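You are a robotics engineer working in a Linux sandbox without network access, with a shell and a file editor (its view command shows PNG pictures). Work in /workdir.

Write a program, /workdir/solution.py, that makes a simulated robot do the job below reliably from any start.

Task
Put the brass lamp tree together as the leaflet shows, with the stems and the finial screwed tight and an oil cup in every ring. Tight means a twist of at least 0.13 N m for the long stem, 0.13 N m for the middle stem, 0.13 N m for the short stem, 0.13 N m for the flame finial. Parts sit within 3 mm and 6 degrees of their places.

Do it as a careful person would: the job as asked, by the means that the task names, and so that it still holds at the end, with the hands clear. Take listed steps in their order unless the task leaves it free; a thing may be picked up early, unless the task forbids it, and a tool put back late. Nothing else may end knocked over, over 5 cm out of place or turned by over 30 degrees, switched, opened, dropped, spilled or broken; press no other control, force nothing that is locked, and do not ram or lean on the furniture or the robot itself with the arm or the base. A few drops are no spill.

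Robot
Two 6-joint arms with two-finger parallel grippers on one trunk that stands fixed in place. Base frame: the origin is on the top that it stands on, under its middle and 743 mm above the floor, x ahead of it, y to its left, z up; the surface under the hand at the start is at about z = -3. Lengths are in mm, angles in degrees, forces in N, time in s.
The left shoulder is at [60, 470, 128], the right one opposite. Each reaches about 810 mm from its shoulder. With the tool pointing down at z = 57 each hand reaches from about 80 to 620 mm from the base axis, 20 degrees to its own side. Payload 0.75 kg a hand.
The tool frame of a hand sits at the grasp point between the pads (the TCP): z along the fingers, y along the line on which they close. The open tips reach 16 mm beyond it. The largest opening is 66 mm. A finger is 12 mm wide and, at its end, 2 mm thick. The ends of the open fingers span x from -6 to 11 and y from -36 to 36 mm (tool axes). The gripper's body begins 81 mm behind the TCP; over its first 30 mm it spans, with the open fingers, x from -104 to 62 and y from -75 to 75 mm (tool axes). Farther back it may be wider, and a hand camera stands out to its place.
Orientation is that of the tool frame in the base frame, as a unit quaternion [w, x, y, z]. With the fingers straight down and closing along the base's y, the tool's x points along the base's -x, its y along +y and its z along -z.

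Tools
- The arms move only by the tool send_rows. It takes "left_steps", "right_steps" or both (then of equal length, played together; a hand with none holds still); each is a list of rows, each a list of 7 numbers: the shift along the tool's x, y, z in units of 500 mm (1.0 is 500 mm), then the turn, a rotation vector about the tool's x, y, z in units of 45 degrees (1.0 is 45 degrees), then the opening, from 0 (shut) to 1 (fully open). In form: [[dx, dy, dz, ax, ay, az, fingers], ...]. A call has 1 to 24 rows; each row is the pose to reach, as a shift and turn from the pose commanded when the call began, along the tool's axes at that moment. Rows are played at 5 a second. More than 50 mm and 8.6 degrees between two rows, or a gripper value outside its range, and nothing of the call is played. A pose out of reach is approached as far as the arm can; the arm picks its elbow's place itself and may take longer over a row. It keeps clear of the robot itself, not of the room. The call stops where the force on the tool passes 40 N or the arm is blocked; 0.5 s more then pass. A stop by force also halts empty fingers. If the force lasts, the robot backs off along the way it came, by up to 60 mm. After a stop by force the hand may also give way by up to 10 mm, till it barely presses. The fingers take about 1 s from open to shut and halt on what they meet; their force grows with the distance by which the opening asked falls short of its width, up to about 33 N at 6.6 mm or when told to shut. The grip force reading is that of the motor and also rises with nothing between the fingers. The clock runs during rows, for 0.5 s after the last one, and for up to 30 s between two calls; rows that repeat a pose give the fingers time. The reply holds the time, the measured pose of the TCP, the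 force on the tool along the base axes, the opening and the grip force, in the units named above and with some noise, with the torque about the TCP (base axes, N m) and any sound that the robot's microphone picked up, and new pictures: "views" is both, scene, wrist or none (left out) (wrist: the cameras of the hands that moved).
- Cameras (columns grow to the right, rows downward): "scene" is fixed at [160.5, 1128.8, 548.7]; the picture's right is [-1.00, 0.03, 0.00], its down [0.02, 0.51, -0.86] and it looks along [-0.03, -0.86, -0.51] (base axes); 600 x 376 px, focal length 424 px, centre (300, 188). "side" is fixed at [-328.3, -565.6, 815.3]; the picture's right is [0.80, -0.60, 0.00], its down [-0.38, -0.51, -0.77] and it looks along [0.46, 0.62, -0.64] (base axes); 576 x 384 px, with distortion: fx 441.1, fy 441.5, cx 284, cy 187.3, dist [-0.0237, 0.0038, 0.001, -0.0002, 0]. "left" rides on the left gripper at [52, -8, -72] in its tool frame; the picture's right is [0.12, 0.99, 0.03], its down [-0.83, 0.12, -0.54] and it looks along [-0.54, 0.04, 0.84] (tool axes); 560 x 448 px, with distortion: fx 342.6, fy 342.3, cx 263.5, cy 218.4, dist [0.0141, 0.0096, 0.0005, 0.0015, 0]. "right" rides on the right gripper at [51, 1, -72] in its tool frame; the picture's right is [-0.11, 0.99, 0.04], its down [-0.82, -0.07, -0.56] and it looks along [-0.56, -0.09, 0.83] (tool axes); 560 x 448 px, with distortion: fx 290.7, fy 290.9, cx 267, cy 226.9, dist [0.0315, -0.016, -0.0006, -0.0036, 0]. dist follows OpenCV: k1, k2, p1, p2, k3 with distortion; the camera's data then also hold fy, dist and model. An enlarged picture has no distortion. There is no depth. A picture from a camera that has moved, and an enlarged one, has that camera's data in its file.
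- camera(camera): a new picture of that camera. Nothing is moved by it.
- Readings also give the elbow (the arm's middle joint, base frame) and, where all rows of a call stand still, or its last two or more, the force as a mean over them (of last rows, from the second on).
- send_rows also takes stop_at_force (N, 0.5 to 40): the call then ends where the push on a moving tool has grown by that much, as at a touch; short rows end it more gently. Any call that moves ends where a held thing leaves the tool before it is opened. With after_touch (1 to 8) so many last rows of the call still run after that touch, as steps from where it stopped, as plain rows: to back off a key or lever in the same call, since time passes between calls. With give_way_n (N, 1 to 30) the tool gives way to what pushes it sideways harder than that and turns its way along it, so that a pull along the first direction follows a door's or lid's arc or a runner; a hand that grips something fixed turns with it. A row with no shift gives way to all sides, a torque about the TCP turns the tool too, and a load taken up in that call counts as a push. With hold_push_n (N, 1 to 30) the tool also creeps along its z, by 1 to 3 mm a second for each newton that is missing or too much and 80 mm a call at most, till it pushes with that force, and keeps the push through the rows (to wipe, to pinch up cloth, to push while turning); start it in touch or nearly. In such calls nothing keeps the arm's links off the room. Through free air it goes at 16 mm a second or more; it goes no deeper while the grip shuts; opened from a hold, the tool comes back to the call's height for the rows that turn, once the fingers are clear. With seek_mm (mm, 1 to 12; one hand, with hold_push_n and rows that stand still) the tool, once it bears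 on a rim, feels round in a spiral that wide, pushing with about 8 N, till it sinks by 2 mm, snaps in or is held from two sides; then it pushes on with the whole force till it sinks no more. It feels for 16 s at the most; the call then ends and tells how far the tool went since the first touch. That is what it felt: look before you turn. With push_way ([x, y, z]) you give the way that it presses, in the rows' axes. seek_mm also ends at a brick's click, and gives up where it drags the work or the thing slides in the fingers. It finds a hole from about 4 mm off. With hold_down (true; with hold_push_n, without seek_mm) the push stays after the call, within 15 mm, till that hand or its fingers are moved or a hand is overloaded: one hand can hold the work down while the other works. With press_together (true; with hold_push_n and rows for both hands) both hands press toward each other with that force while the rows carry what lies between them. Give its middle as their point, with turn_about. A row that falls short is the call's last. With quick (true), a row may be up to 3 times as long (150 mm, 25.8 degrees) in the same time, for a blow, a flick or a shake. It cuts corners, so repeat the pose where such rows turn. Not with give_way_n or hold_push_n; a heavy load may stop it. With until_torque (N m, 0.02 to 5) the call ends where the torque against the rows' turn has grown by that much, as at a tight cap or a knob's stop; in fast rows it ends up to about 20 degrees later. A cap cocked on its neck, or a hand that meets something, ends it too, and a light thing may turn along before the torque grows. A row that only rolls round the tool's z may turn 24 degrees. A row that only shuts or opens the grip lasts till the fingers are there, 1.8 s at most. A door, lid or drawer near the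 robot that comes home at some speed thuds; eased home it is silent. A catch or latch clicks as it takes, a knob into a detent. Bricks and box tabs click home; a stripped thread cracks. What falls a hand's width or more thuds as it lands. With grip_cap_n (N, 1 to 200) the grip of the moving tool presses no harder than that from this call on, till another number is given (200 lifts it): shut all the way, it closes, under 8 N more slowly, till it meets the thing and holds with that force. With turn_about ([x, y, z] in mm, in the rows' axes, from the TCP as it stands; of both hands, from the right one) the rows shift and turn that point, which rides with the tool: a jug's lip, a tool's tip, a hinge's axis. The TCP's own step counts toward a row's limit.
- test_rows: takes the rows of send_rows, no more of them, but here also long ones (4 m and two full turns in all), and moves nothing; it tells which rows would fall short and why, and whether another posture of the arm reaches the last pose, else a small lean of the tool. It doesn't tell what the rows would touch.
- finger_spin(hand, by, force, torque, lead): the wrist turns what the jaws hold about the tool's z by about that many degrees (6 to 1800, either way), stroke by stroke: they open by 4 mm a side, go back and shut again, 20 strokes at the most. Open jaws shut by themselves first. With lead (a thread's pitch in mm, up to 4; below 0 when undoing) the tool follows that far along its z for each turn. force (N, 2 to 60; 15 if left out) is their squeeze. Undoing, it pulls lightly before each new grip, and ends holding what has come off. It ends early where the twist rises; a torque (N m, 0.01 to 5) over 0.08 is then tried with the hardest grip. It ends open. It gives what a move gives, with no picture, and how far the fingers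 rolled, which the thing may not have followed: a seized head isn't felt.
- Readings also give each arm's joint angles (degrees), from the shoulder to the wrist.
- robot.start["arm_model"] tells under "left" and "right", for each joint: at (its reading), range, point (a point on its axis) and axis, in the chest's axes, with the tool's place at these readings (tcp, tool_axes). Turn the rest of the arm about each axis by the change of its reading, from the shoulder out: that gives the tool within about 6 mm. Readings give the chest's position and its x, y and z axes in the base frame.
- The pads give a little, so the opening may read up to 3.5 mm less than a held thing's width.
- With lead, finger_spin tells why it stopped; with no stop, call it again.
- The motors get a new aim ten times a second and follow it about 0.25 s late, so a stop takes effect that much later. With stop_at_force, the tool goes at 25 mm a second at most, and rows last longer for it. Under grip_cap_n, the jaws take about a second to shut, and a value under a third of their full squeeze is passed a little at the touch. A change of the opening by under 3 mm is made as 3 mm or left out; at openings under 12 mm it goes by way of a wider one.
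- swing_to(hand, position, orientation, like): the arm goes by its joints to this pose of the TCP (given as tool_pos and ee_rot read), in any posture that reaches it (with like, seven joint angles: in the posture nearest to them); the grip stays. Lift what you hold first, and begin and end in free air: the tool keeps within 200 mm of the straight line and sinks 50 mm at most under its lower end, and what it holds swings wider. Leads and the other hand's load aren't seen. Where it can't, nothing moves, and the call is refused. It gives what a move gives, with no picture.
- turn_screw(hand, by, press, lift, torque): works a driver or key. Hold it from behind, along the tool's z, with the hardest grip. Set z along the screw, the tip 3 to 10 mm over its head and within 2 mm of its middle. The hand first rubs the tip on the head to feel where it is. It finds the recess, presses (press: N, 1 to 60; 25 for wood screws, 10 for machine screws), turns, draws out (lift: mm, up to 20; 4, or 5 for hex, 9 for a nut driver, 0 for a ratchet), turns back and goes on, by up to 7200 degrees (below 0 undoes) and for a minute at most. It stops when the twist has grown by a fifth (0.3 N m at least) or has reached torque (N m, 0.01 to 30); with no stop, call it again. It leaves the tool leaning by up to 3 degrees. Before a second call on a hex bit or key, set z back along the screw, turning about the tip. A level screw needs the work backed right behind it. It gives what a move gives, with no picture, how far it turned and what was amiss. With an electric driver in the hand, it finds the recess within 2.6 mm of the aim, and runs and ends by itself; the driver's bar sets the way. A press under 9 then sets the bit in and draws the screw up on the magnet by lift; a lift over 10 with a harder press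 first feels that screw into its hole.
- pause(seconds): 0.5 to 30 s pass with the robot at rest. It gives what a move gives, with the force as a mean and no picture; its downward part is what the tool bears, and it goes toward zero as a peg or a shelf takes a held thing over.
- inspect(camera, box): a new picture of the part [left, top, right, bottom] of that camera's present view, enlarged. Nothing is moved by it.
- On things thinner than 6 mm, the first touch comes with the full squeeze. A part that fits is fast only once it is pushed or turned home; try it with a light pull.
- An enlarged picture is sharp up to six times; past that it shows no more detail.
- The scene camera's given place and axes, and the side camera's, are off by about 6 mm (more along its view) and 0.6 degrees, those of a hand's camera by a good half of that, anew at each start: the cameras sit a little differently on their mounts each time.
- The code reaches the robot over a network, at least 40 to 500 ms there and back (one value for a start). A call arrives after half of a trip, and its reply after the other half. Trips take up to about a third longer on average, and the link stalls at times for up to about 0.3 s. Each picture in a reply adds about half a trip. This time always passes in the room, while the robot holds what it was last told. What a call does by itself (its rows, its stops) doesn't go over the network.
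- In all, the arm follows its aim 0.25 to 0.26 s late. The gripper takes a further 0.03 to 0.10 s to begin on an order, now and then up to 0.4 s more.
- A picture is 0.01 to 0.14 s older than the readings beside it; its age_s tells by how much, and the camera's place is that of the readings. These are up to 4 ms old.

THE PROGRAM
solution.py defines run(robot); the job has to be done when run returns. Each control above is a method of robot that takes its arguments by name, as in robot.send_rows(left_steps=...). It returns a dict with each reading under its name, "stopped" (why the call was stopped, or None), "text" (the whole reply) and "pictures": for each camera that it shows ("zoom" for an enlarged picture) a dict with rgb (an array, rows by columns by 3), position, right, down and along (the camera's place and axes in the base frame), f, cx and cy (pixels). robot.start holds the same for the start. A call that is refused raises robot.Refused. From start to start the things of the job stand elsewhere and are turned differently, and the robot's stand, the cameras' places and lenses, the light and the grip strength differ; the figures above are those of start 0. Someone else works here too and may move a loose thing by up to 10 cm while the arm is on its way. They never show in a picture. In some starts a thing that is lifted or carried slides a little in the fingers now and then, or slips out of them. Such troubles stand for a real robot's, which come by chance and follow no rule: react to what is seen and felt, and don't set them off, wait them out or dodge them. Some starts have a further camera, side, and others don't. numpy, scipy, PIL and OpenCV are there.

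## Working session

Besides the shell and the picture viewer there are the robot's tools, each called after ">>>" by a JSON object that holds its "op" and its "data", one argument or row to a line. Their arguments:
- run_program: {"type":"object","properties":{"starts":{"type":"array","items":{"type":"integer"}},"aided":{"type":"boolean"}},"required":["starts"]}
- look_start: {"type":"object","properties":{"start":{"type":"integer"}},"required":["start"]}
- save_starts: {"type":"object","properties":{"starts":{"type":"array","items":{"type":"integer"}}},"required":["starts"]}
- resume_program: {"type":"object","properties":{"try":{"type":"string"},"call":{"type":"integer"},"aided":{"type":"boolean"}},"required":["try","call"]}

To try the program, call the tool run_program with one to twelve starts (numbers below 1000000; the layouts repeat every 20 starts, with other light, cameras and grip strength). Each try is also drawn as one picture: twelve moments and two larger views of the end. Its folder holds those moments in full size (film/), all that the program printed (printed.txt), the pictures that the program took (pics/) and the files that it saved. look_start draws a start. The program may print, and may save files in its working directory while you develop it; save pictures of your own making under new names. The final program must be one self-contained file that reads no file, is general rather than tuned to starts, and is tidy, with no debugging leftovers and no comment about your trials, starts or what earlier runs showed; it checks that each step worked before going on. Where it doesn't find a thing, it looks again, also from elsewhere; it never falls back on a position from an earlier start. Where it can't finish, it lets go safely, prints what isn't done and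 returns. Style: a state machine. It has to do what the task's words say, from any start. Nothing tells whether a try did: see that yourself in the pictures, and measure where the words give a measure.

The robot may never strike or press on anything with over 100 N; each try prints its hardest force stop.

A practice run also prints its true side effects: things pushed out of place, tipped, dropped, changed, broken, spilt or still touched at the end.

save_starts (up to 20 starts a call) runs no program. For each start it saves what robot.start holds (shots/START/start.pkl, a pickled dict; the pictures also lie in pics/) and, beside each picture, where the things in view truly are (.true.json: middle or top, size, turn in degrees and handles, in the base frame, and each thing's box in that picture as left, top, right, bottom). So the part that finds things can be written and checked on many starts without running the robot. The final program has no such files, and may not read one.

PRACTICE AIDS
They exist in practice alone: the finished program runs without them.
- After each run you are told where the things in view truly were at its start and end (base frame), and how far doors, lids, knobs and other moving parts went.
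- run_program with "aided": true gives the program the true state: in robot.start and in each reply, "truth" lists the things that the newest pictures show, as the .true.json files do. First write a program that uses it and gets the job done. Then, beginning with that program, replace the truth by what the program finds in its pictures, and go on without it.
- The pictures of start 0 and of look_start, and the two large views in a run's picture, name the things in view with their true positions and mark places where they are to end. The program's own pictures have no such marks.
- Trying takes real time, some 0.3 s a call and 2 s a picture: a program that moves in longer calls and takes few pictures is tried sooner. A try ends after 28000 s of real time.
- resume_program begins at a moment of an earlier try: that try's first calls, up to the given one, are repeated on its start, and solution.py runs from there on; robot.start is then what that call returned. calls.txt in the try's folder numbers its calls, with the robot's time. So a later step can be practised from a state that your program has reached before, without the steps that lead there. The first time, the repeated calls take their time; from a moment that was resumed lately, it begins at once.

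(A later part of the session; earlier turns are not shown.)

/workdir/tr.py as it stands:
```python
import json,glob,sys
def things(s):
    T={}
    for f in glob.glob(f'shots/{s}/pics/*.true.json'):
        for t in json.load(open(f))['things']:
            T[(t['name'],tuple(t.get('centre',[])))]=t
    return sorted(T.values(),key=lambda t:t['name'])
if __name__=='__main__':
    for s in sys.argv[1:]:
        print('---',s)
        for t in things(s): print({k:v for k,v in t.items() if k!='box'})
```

View /tmp/m0.png

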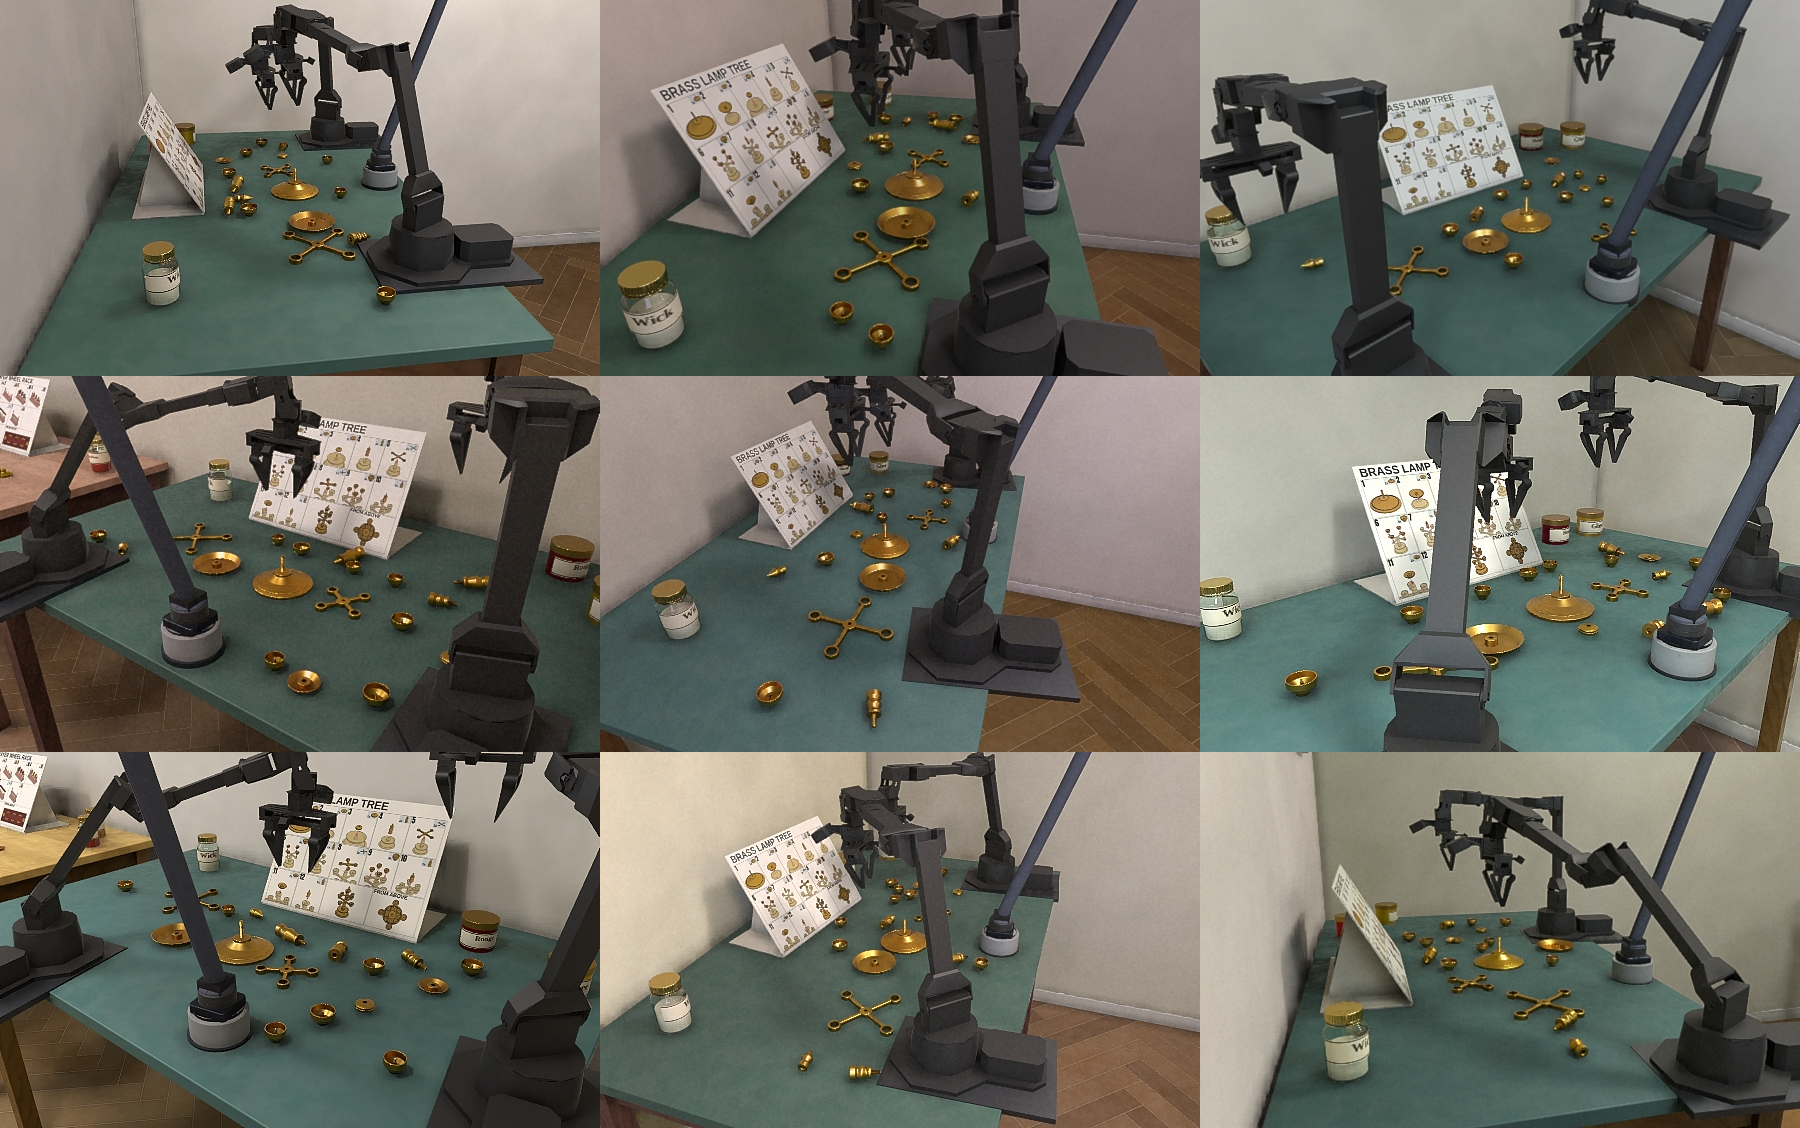

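View /tmp/m1.png

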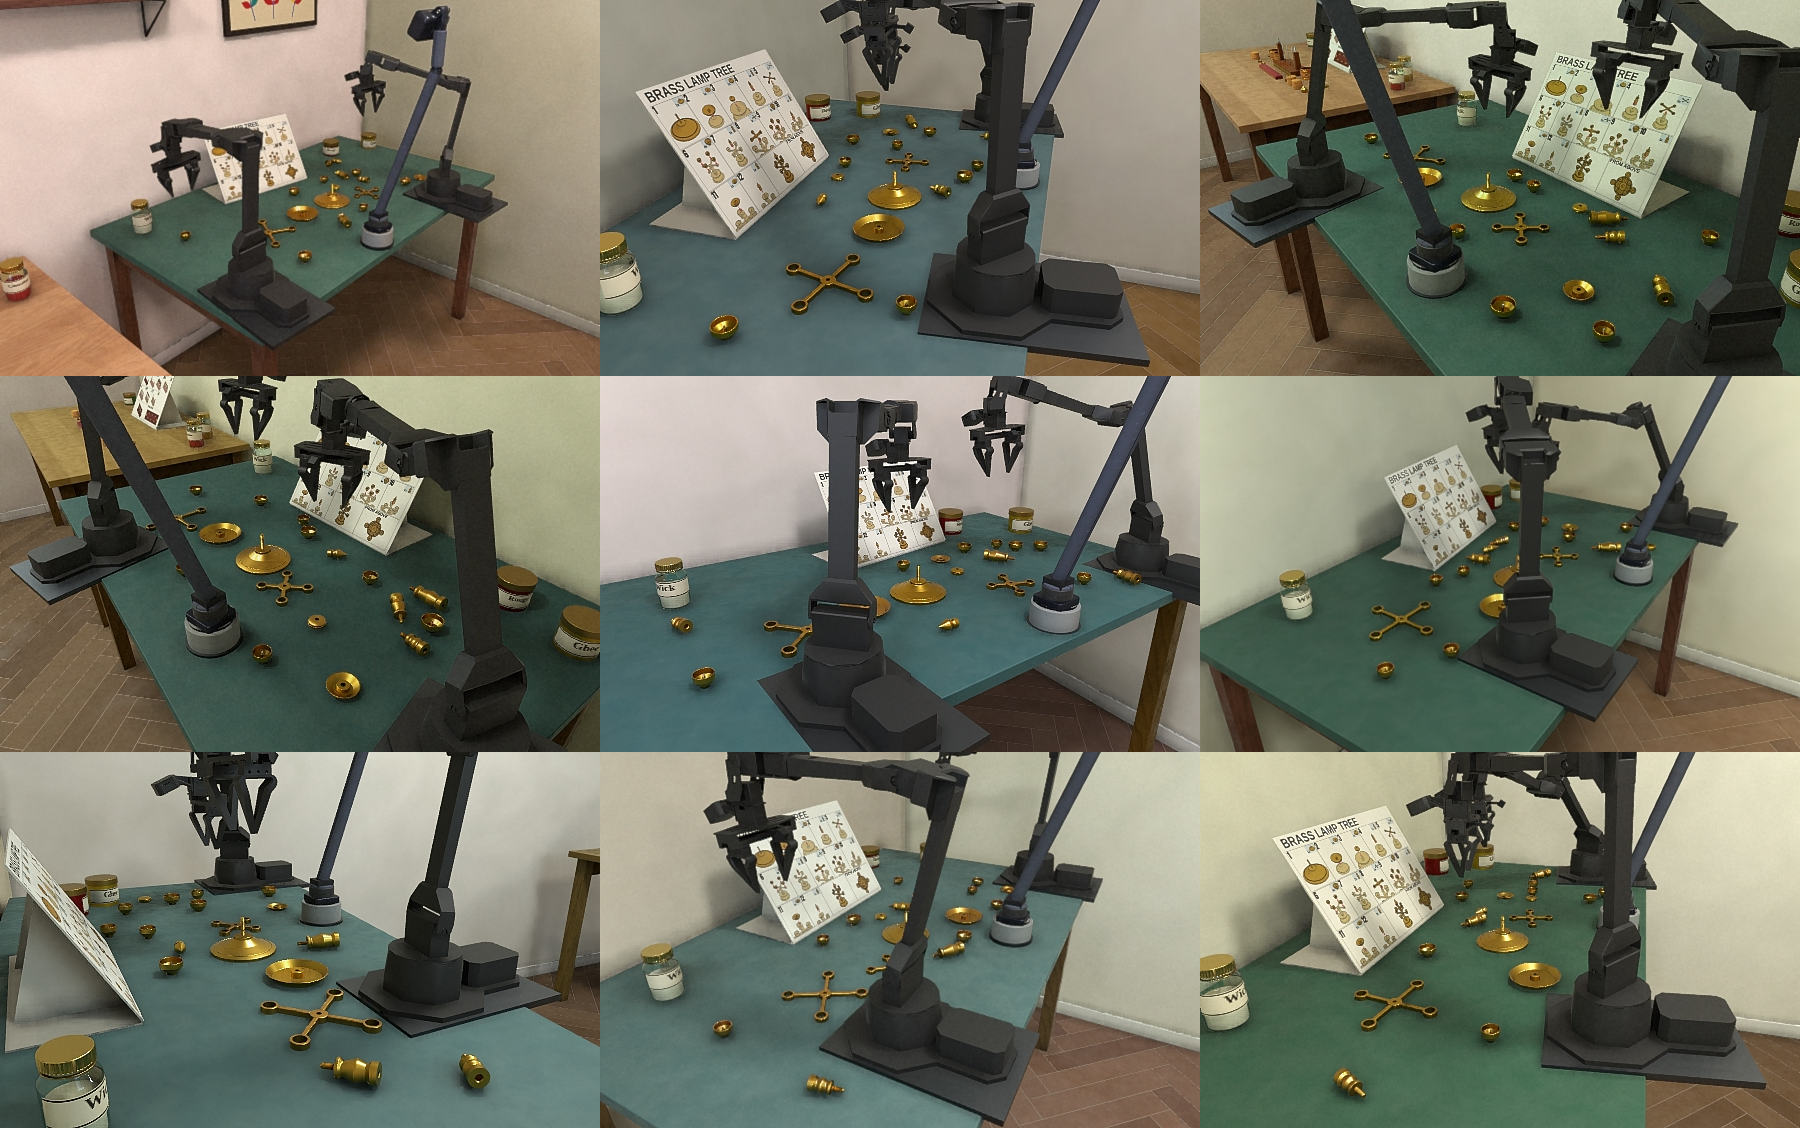

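```bash
cd /workdir && cat > solution.py <<'E'
import numpy as np
def run(robot):
    print([a for a in dir(robot) if not a.startswith('_')])
    print(robot.start.get('truth'))
    r=robot.inspect(camera='side',box=[340,45,520,215])
    print(r['text']); print({k:(v if k!='rgb' else v.shape) for k,v in r['pictures']['zoom'].items()})
    print(r.keys())
    for b in ([350,50,446,114],[410,80,506,144],[345,100,441,164],[400,120,496,184],[345,140,441,204]):
        r=robot.inspect(camera='side',box=b)
    for b in ([235,160,331,224],[290,210,386,274],[285,275,405,345],[390,210,486,300],[290,135,386,199]):
        r=robot.inspect(camera='side',box=b)
        print(r.get('truth'))
    for b in ([180,225,280,300],[200,295,310,365],[215,140,315,225],[130,160,230,222]):
        r=robot.inspect(camera='scene',box=b)
        print(r.get('truth'))
    print(r['text'])
E
```

```text
(no output)
```

>>> {"op": "run_program", "data": {
  "starts": [0],
  "aided": true
}}

```text
start 0: the program ran to its end; ended at 8 s after 15 calls; force stops 0; side effects: none; picture: runs/002_start0/film.png
truly, at the start (base frame, mm): lamp foot middle [239.0, 145.0, 35.0], turned -100.0 degrees; drip dish middle [218.0, 295.0, 5.0], turned -81.0 degrees; lamp collar middle [70.0, -115.0, 5.0], turned 73.0 degrees; large lamp cross middle [278.0, 475.0, 3.0], turned -111.0 degrees; large oil cup middle [152.0, 635.0, 11.0], turned 38.0 degrees; large oil cup middle [253.0, -220.0, 11.0], turned -114.0 degrees; large oil cup middle [416.0, 515.0, 11.0], turned -126.0 degrees; large oil cup middle [366.0, -55.0, 11.0], turned -13.0 degrees; small lamp cross middle [238.0, -21.0, 3.0], turned -30.0 degrees; small oil cup middle [377.0, -304.0, 11.0], turned -123.0 degrees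; small oil cup middle [427.0, 142.0, 11.0], turned 165.0 degrees; small oil cup middle [372.0, -176.0, 11.0], turned 172.0 degrees; small oil cup middle [315.0, -289.0, 11.0], turned -38.0 degrees; crown dish middle [137.0, -196.0, 3.0], turned 41.0 degrees; long stem middle [460.0, -185.0, 14.0], turned -160.0 degrees; middle stem middle [429.0, 246.0, 12.0], turned 171.0 degrees
truly, at the end (base frame, mm): lamp foot middle [239.0, 145.0, 35.0], turned -100.0 degrees; drip dish middle [218.0, 295.0, 5.0], turned -81.0 degrees; lamp collar middle [70.0, -115.0, 5.0], turned 73.0 degrees; large lamp cross middle [278.0, 475.0, 3.0], turned -111.0 degrees; large oil cup middle [152.0, 635.0, 11.0], turned 38.0 degrees; large oil cup middle [253.0, -220.0, 11.0], turned -114.0 degrees; large oil cup middle [416.0, 515.0, 11.0], turned -126.0 degrees; large oil cup middle [366.0, -55.0, 11.0], turned -13.0 degrees; small lamp cross middle [238.0, -21.0, 3.0], turned -30.0 degrees; small oil cup middle [377.0, -304.0, 11.0], turned -123.0 degrees; small oil cup middle [427.0, 142.0, 11.0], turned 165.0 degrees; small oil cup middle [372.0, -176.0, 11.0], turned 172.0 degrees; small oil cup middle [315.0, -289.0, 11.0], turned -38.0 degrees; crown dish middle [137.0, -196.0, 3.0], turned 41.0 degrees; long stem middle [460.0, -185.0, 14.0], turned -160.0 degrees; middle stem middle [429.0, 246.0, 12.0], turned 171.0 degrees
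[34.0, 34.0, 88.0], 'yaw': -160.0, 'tilt': 94, 'foot_top_z': [-6.0, 33.0]}, {'name': 'middle stem', 'centre': [429.0, 246.0, 12.0], 'size': [31.0, 31.0, 76.0], 'yaw': 171.0, 'tilt': 95, 'foot_top_z': [-6.0, 31.0]}]
[{'name': 'lamp foot', 'centre': [239.0, 145.0, 35.0], 'size': [139.0, 139.0, 76.0], 'yaw': -100.0, 'tilt': 0, 'foot_top_z': [-3.0, 73.0]}, {'name': 'drip dish', 'centre': [218.0, 295.0, 5.0], 'size': [119.0, 119.0, 15.0], 'yaw': -81.0, 'tilt': 0, 'foot_top_z': [-3.0, 12.0]}, {'name': 'lamp collar', 'centre': [70.0, -115.0, 5.0], 'size': [36.0, 36.0, 15.0], 'yaw': 73.0, 'tilt': 0, 'foot_top_z': [-3.0, 12.0]}, {'name': 'large lamp cross', 'centre': [278.0, 475.0, 3.0], 'size': [197.0, 197.0, 10.0], 'yaw': -111.0, 'tilt': 0, 'foot_top_z': [-3.0, 8.0]}, {'name': 'large oil cup', 'centre': [152.0, 635.0, 11.0], 'size': [45.0, 42.0, 26.0], 'yaw': 38.0, 'tilt': 0, 'foot_top_z': [-3.0, 24.0]}, {'name': 'large oil cup', 'centre': [253.0, -220.0, 11.0], 'size': [45.0, 42.0, 26.0], 'yaw': -114.0, 'tilt': 0, 'foot_top_z': [-3.0, 24.0]}, {'name': 'large oil cup', 'centre': [416.0, 515.0, 11.0], 'size': [45.0, 42.0, 26.0], 'yaw': -126.0, 'tilt': 0, 'foot_top_z': [-3.0, 24.0]}, {'name': 'large oil cup', 'centre': [366.0, -55.0, 11.0], 'size': [45.0, 42.0, 26.0], 'yaw': -13.0, 'tilt': 0, 'foot_top_z': [-3.0, 24.0]}, {'name': 'small lamp cross', 'centre': [238.0, -21.0, 3.0], 'size': [130.0, 130.0, 10.0], 'yaw': -30.0, 'tilt': 0, 'foot_top_z': [-3.0, 8.0]}, {'name': 'small oil cup', 'centre': [377.0, -304.0, 11.0], 'size': [36.0, 34.0, 26.0], 'yaw': -123.0, 'tilt': 0, 'foot_top_z': [-3.0, 24.0]}, {'name': 'small oil cup', 'centre': [427.0, 142.0, 11.0], 'size': [36.0, 34.0, 26.0], 'yaw': 165.0, 'tilt': 0, 'foot_top_z': [-3.0, 24.0]}, {'name': 'small oil cup', 'centre': [372.0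, -176.0, 11.0], 'size': [36.0, 34.0, 26.0], 'yaw': 172.0, 'tilt': 0, 'foot_top_z': [-3.0, 24.0]}, {'name': 'small oil cup', 'centre': [315.0, -289.0, 11.0], 'size': [36.0, 34.0, 26.0], 'yaw': -38.0, 'tilt': 0, 'foot_top_z': [-3.0, 24.0]}, {'name': 'crown dish', 'centre': [137.0, -196.0, 3.0], 'size': [59.0, 59.0, 10.0], 'yaw': 41.0, 'tilt': 0, 'foot_top_z': [-3.0, 8.0]}, {'name': 'long stem', 'centre': [460.0, -185.0, 14.0], 'size': [34.0, 34.0, 88.0], 'yaw': -160.0, 'tilt': 94, 'foot_top_z': [-6.0, 33.0]}, {'name': 'middle stem', 'centre': [429.0, 246.0, 12.0], 'size': [31.0, 31.0, 76.0], 'yaw': 171.0, 'tilt': 95, 'foot_top_z': [-6.0, 31.0]}]
6.00 times; it has an f, cx and cy of its own
```

```bash
cd /workdir && ls -R runs/002_start0 | head -80; head -c 3800 runs/002_start0/printed.txt | cut -c1-600; cat runs/002_start0/calls.txt | head; python3 -c "
from PIL import Image
import glob
for f in sorted(glob.glob('runs/002_start0/pics/*.png')): print(f, Image.open(f).size)"
```

```text
runs/002_start0:
calls.txt
film
film.png
pics
printed.txt
solution.py

runs/002_start0/film:
00_0s.png
01_0s.png
02_0s.png
03_5s.png
04_5s.png
05_5s.png
06_5s.png
07_5s.png
08_5s.png
09_8s.png
10_8s.png
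11_8s.png

runs/002_start0/pics:
000_left.json
000_left.png
000_right.json
000_right.png
000_scene.json
000_scene.png
000_side.json
000_side.png
001_zoom.json
001_zoom.png
002_zoom.json
002_zoom.png
003_zoom.json
003_zoom.png
004_zoom.json
004_zoom.png
005_zoom.json
005_zoom.png
006_zoom.json
006_zoom.png
007_zoom.json
007_zoom.png
008_zoom.json
008_zoom.png
009_zoom.json
009_zoom.png
010_zoom.json
010_zoom.png
012_zoom.json
012_zoom.png
013_zoom.json
013_zoom.png
014_zoom.json
014_zoom.png
015_zoom.json
015_zoom.png
016_zoom.json
016_zoom.png
['Refused', 'start']
[{'name': 'lamp foot', 'centre': [239.0, 145.0, 35.0], 'size': [139.0, 139.0, 76.0], 'yaw': -100.0, 'tilt': 0, 'foot_top_z': [-3.0, 73.0]}, {'name': 'drip dish', 'centre': [218.0, 295.0, 5.0], 'size': [119.0, 119.0, 15.0], 'yaw': -81.0, 'tilt': 0, 'foot_top_z': [-3.0, 12.0]}, {'name': 'lamp collar', 'centre': [70.0, -115.0, 5.0], 'size': [36.0, 36.0, 15.0], 'yaw': 73.0, 'tilt': 0, 'foot_top_z': [-3.0, 12.0]}, {'name': 'large lamp cross', 'centre': [278.0, 475.0, 3.0], 'size': [197.0, 197.0, 10.0], 'yaw': -111.0, 'tilt': 0, 'foot_top_z': [-3.0, 8.0]}, {'name': 'large oil cup', 'centre': [152.0,
2.24 times; it has an f, cx and cy of its own
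{'position': array([-328.3, -565.6,  815.3]), 'right': array([ 0.8036, -0.5952,  0.    ]), 'down': array([-0.381 , -0.5144, -0.7683]), 'along': array([ 0.4573,  0.6174, -0.6401]), 'f': 987.6, 'cx': -41.6, 'cy': 321.7, 'age_s': 0.109, 'rgb': (384, 576, 3)}
dict_keys(['stopped', 'text', '2.24 times; it has an f, cx and cy of its own', 'truth', 'pictures'])
[{'name': 'lamp foot', 'centre': [239.0, 145.0, 35.0], 'size': [139.0, 139.0, 76.0], 'yaw': -100.0, 'tilt': 0, 'foot_top_z': [-3.0, 73.0]}, {'name': 'drip dish', 'centre': [218.0, 295.0, 5.0], 'size': [119.0, 119.0, 15.0], 'yaw': -81.0, 'tilt': 0, 'foot_top_z': [-3.0, 12.0]}, {'name': 'lamp collar', 'centre': [70.0, -115.0, 5.0], 'size': [36.0, 36.0, 15.0], 'yaw': 73.0, 'tilt': 0, 'foot_top_z': [-3.0, 12.0]}, {'name': 'large lamp cross', 'centre': [278.0, 475.0, 3.0], 'size': [197.0, 197.0, 10.0], 'yaw': -111.0, 'tilt': 0, 'foot_top_z': [-3.0, 8.0]}, {'name': 'large oil cup', 'centre': [152.0,
1 0.2 s inspect
2 0.8 s inspect
3 1.3 s inspect
4 1.9 s inspect
5 2.4 s inspect
6 3.0 s inspect
7 3.6 s inspect
8 4.1 s inspect
9 4.7 s inspect
10 5.3 s inspect
runs/002_start0/pics/000_left.png (560, 448)
runs/002_start0/pics/000_right.png (560, 448)
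runs/002_start0/pics/000_scene.png (600, 376)
runs/002_start0/pics/000_side.png (576, 384)
runs/002_start0/pics/001_zoom.png (576, 384)
runs/002_start0/pics/002_zoom.png (576, 384)
runs/002_start0/pics/003_zoom.png (576, 384)
runs/002_start0/pics/004_zoom.png (576, 384)
runs/002_start0/pics/005_zoom.png (576, 384)
runs/002_start0/pics/006_zoom.png (576, 384)
runs/002_start0/pics/007_zoom.png (576, 384)
runs/002_start0/pics/008_zoom.png (576, 384)
runs/002_start0/pics/009_zoom.png (576, 384)
runs/002_start0/pics/010_zoom.png (576, 384)
runs/002_start0/pics/012_zoom.png (576, 384)
runs/002_start0/pics/013_zoom.png (600, 376)
runs/002_start0/pics/014_zoom.png (600, 376)
runs/002_start0/pics/015_zoom.png (600, 376)
runs/002_start0/pics/016_zoom.png (600, 376)
```

View /workdir/runs/002_start0/film.png

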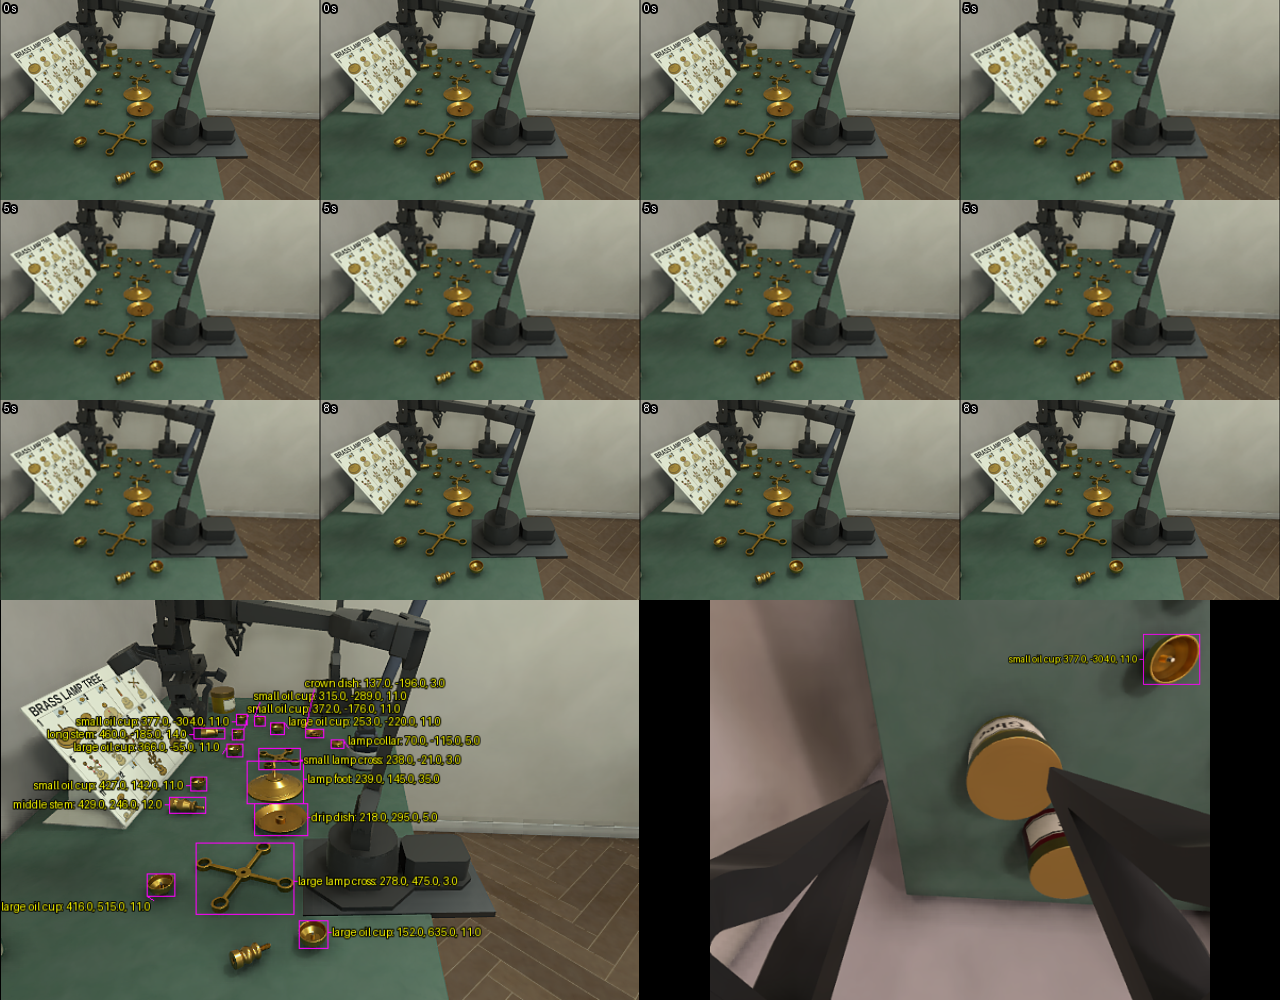

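```bash
cd /workdir && cat > mont.py <<'E'
import sys,glob
from PIL import Image, ImageDraw
def mont(files,out,cols=3,scale=1.0):
    ims=[Image.open(f).convert('RGB') for f in files]
    w=int(max(i.size[0] for i in ims)*scale);h=int(max(i.size[1] for i in ims)*scale)
    rows=(len(ims)+cols-1)//cols
    W=Image.new('RGB',(w*min(cols,len(ims)),h*rows))
    for k,(i,f) in enumerate(zip(ims,files)):
        i=i.resize((int(i.size[0]*scale),int(i.size[1]*scale)),Image.LANCZOS)
        ImageDraw.Draw(i).text((3,3),f.split('/')[-1],fill=(255,0,255))
        W.paste(i,(k%cols*w,k//cols*h))
    W.save(out)
if __name__=='__main__':
    mont(sys.argv[4:],sys.argv[1],int(sys.argv[2]),float(sys.argv[3]))
E
python3 mont.py /tmp/a.png 3 1 runs/002_start0/pics/00[1-6]_zoom.png; python3 mont.py /tmp/b.png 3 1 runs/002_start0/pics/00[7-9]_zoom.png runs/002_start0/pics/01*_zoom.png
```

```text
(no output)
```

View /tmp/a.png

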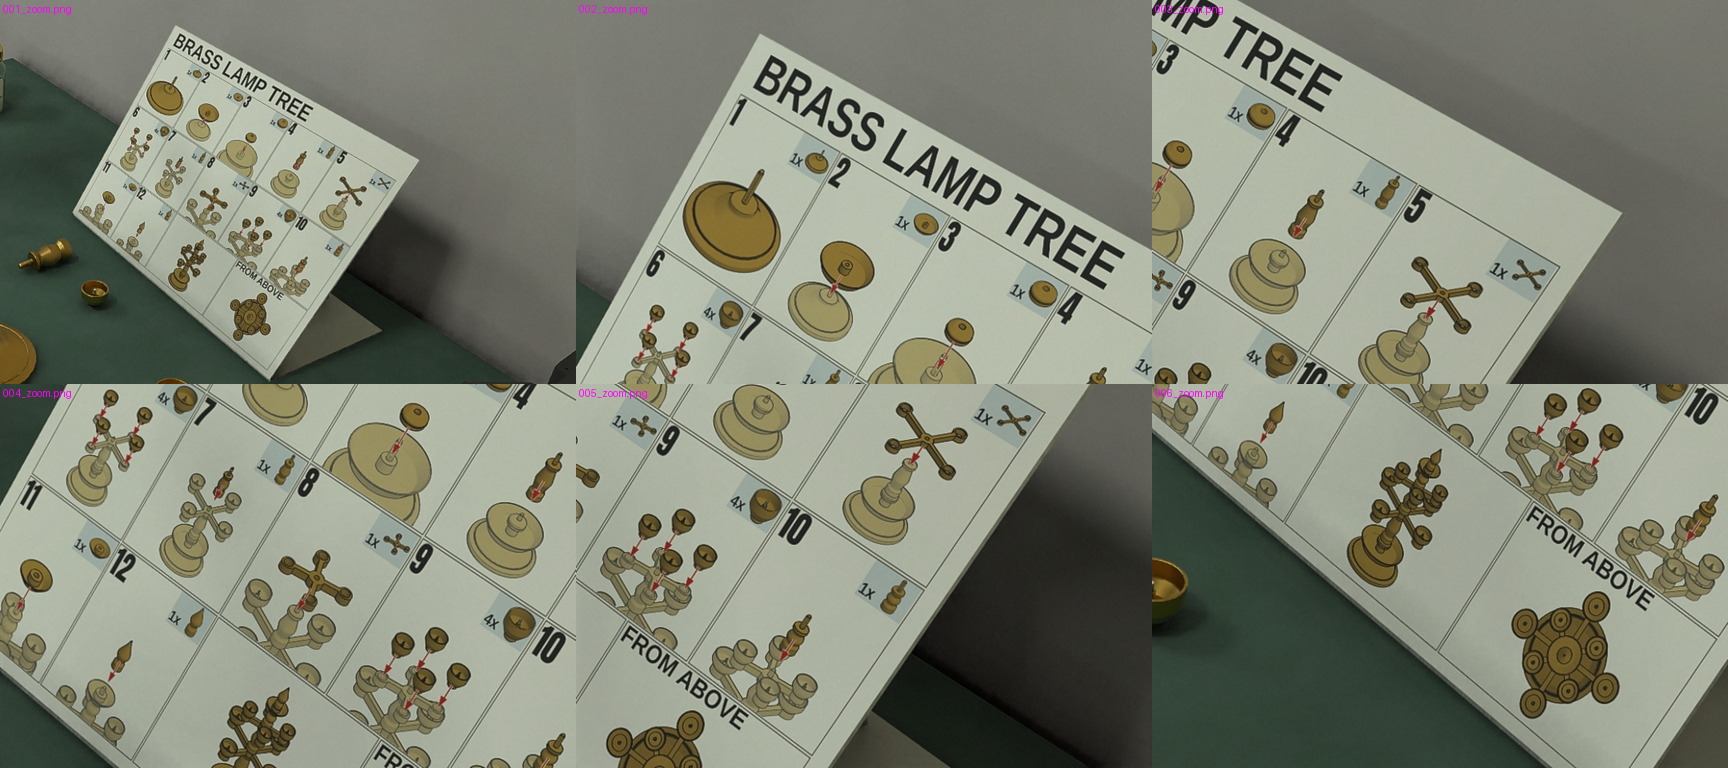

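View /tmp/b.png

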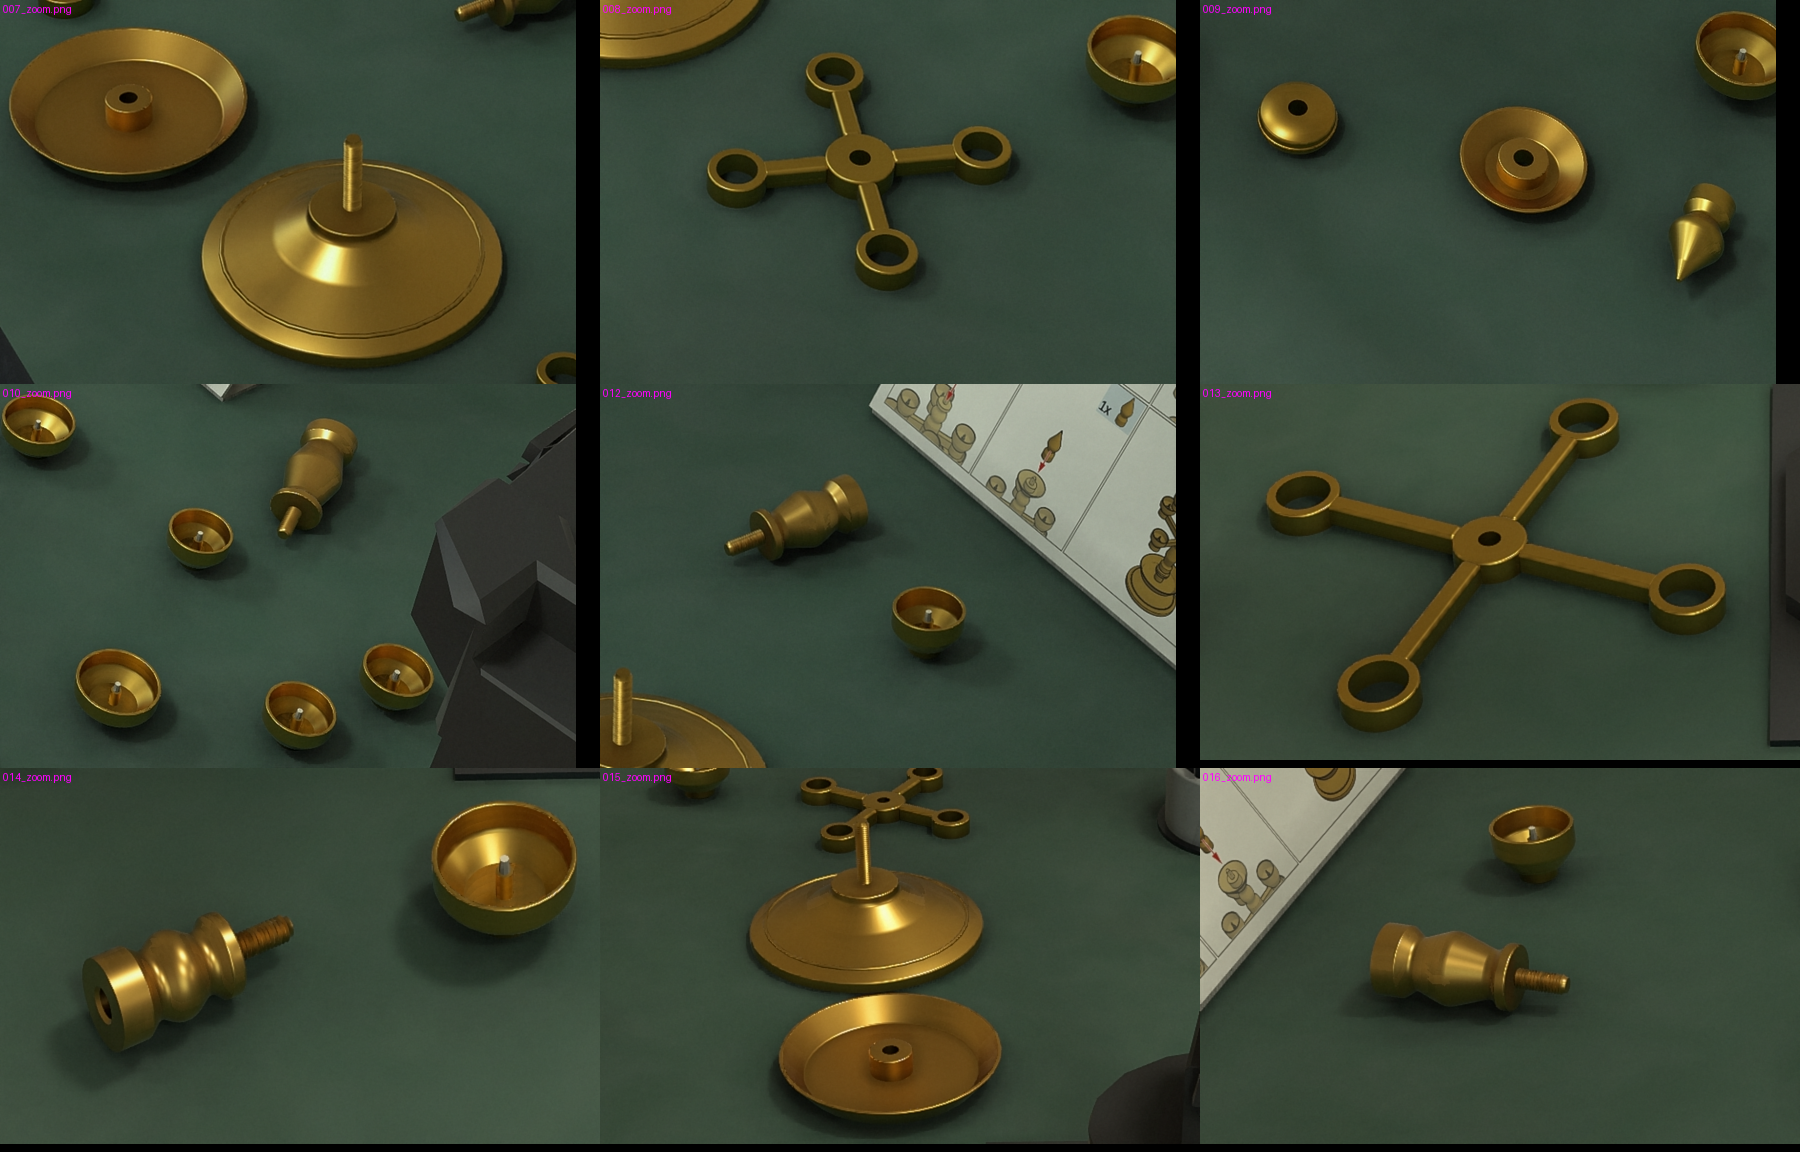

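```bash
cd /workdir && python3 -c "
from tr import things
import numpy as np, cv2
W=np.full((4*380,5*380,3),255,np.uint8)
W=np.full((5*260,4*480,3),255,np.uint8)
for s in range(20):
    T=things(s)
    f=[t for t in T if t['name']=='lamp foot'][0]
    print(s,len(T),f['centre'],f['size'],f['yaw'],f['foot_top_z'],'rL %.0f rR %.0f'%(np.hypot(f['centre'][0]-60,f['centre'][1]-470),np.hypot(f['centre'][0]-60,f['centre'][1]+470)),[(t['name'],t['tilt']) for t in T if t['tilt'] and 'stem' not in t['name']],[t['tilt'] for t in T if 'stem' in t['name']])
    ox,oy=s%4*480,s//4*260
    P=lambda x,y:(int(ox+270-y/3),int(oy+230-x/3))
    cv2.rectangle(W,(ox,oy),(ox+479,oy+259),(0,0,0))
    cv2.putText(W,str(s),(ox+5,oy+20),0,.6,(0,0,0))
    for p in ((60,470),(60,-470),(0,0)): cv2.circle(W,P(*p),15,(90,90,90),-1)
    for t in T:
        x,y,_=t['centre']
        if 'cross' in t['name']:
            for k in range(4):
                a=np.radians(t['yaw']+90*k); r=t['size'][0]/2
                cv2.line(W,P(x,y),P(x+r*np.cos(a),y+r*np.sin(a)),(0,120,200),2)
        elif 'stem' in t['name']:
            a=np.radians(t['yaw']); r=t['size'][2]/2
            cv2.line(W,P(x-r*np.cos(a),y-r*np.sin(a)),P(x+r*np.cos(a),y+r*np.sin(a)),(0,0,200),6)
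        else: cv2.circle(W,P(x,y),int(t['size'][0]/6),(0,150,0) if 'foot' in t['name'] else (200,0,0) if 'cup' in t['name'] else (200,0,200),1)
cv2.imwrite('/tmp/a.png',W)
"
```

```text
0 16 [239.0, 145.0, 35.0] [139.0, 139.0, 76.0] -100.0 [-3.0, 73.0] rL 371 rR 641 [] [94, 95]
1 16 [259.0, 30.0, 29.0] [134.0, 134.0, 73.0] -107.0 [-8.0, 65.0] rL 483 rR 538 [] [94, 95]
2 16 [270.0, -15.0, 29.0] [138.0, 138.0, 75.0] -80.0 [-9.0, 66.0] rL 529 rR 501 [] [94, 95]
3 16 [299.0, -88.0, 33.0] [123.0, 123.0, 67.0] -94.0 [-1.0, 66.0] rL 607 rR 451 [] [94, 95]
4 16 [274.0, 2.0, 25.0] [129.0, 129.0, 70.0] -84.0 [-10.0, 60.0] rL 515 rR 518 [] [94, 95]
5 16 [272.0, 103.0, 37.0] [140.0, 140.0, 76.0] -103.0 [-2.0, 75.0] rL 424 rR 611 [] [94, 95]
6 16 [291.0, -49.0, 36.0] [143.0, 143.0, 78.0] -79.0 [-3.0, 75.0] rL 568 rR 480 [] [94, 95]
7 16 [271.0, 127.0, 34.0] [137.0, 137.0, 75.0] -101.0 [-3.0, 72.0] rL 403 rR 633 [] [94, 94]
8 16 [255.0, 42.0, 34.0] [133.0, 133.0, 72.0] -101.0 [-2.0, 70.0] rL 470 rR 548 [] [94, 95]
9 16 [309.0, -175.0, 36.0] [138.0, 138.0, 75.0] -103.0 [-2.0, 74.0] rL 691 rR 386 [] [94, 95]
10 16 [319.0, -121.0, 28.0] [136.0, 136.0, 74.0] -71.0 [-9.0, 65.0] rL 645 rR 435 [] [94, 95]
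11 16 [282.0, 144.0, 30.0] [124.0, 124.0, 68.0] -91.0 [-3.0, 64.0] rL 394 rR 653 [] [94, 95]
12 16 [288.0, 124.0, 33.0] [130.0, 130.0, 71.0] -99.0 [-2.0, 69.0] rL 414 rR 636 [] [94, 95]
13 16 [268.0, 128.0, 33.0] [138.0, 138.0, 75.0] -122.0 [-5.0, 70.0] rL 400 rR 633 [] [94, 95]
14 16 [285.0, 136.0, 37.0] [135.0, 135.0, 74.0] -87.0 [0.0, 74.0] rL 403 rR 646 [] [94, 95]
15 16 [263.0, 192.0, 30.0] [136.0, 136.0, 74.0] -95.0 [-7.0, 67.0] rL 344 rR 692 [] [94, 95]
16 16 [258.0, 126.0, 33.0] [140.0, 140.0, 76.0] -93.0 [-5.0, 71.0] rL 397 rR 628 [] [94, 95]
17 16 [244.0, 118.0, 26.0] [123.0, 123.0, 67.0] -80.0 [-8.0, 60.0] rL 397 rR 616 [] [94, 95]
18 16 [285.0, 126.0, 29.0] [126.0, 126.0, 69.0] -104.0 [-6.0, 63.0] rL 411 rR 637 [] [94, 95]
19 16 [277.0, 21.0, 34.0] [124.0, 124.0, 68.0] -82.0 [0.0, 68.0] rL 499 rR 537 [] [94, 95]
```

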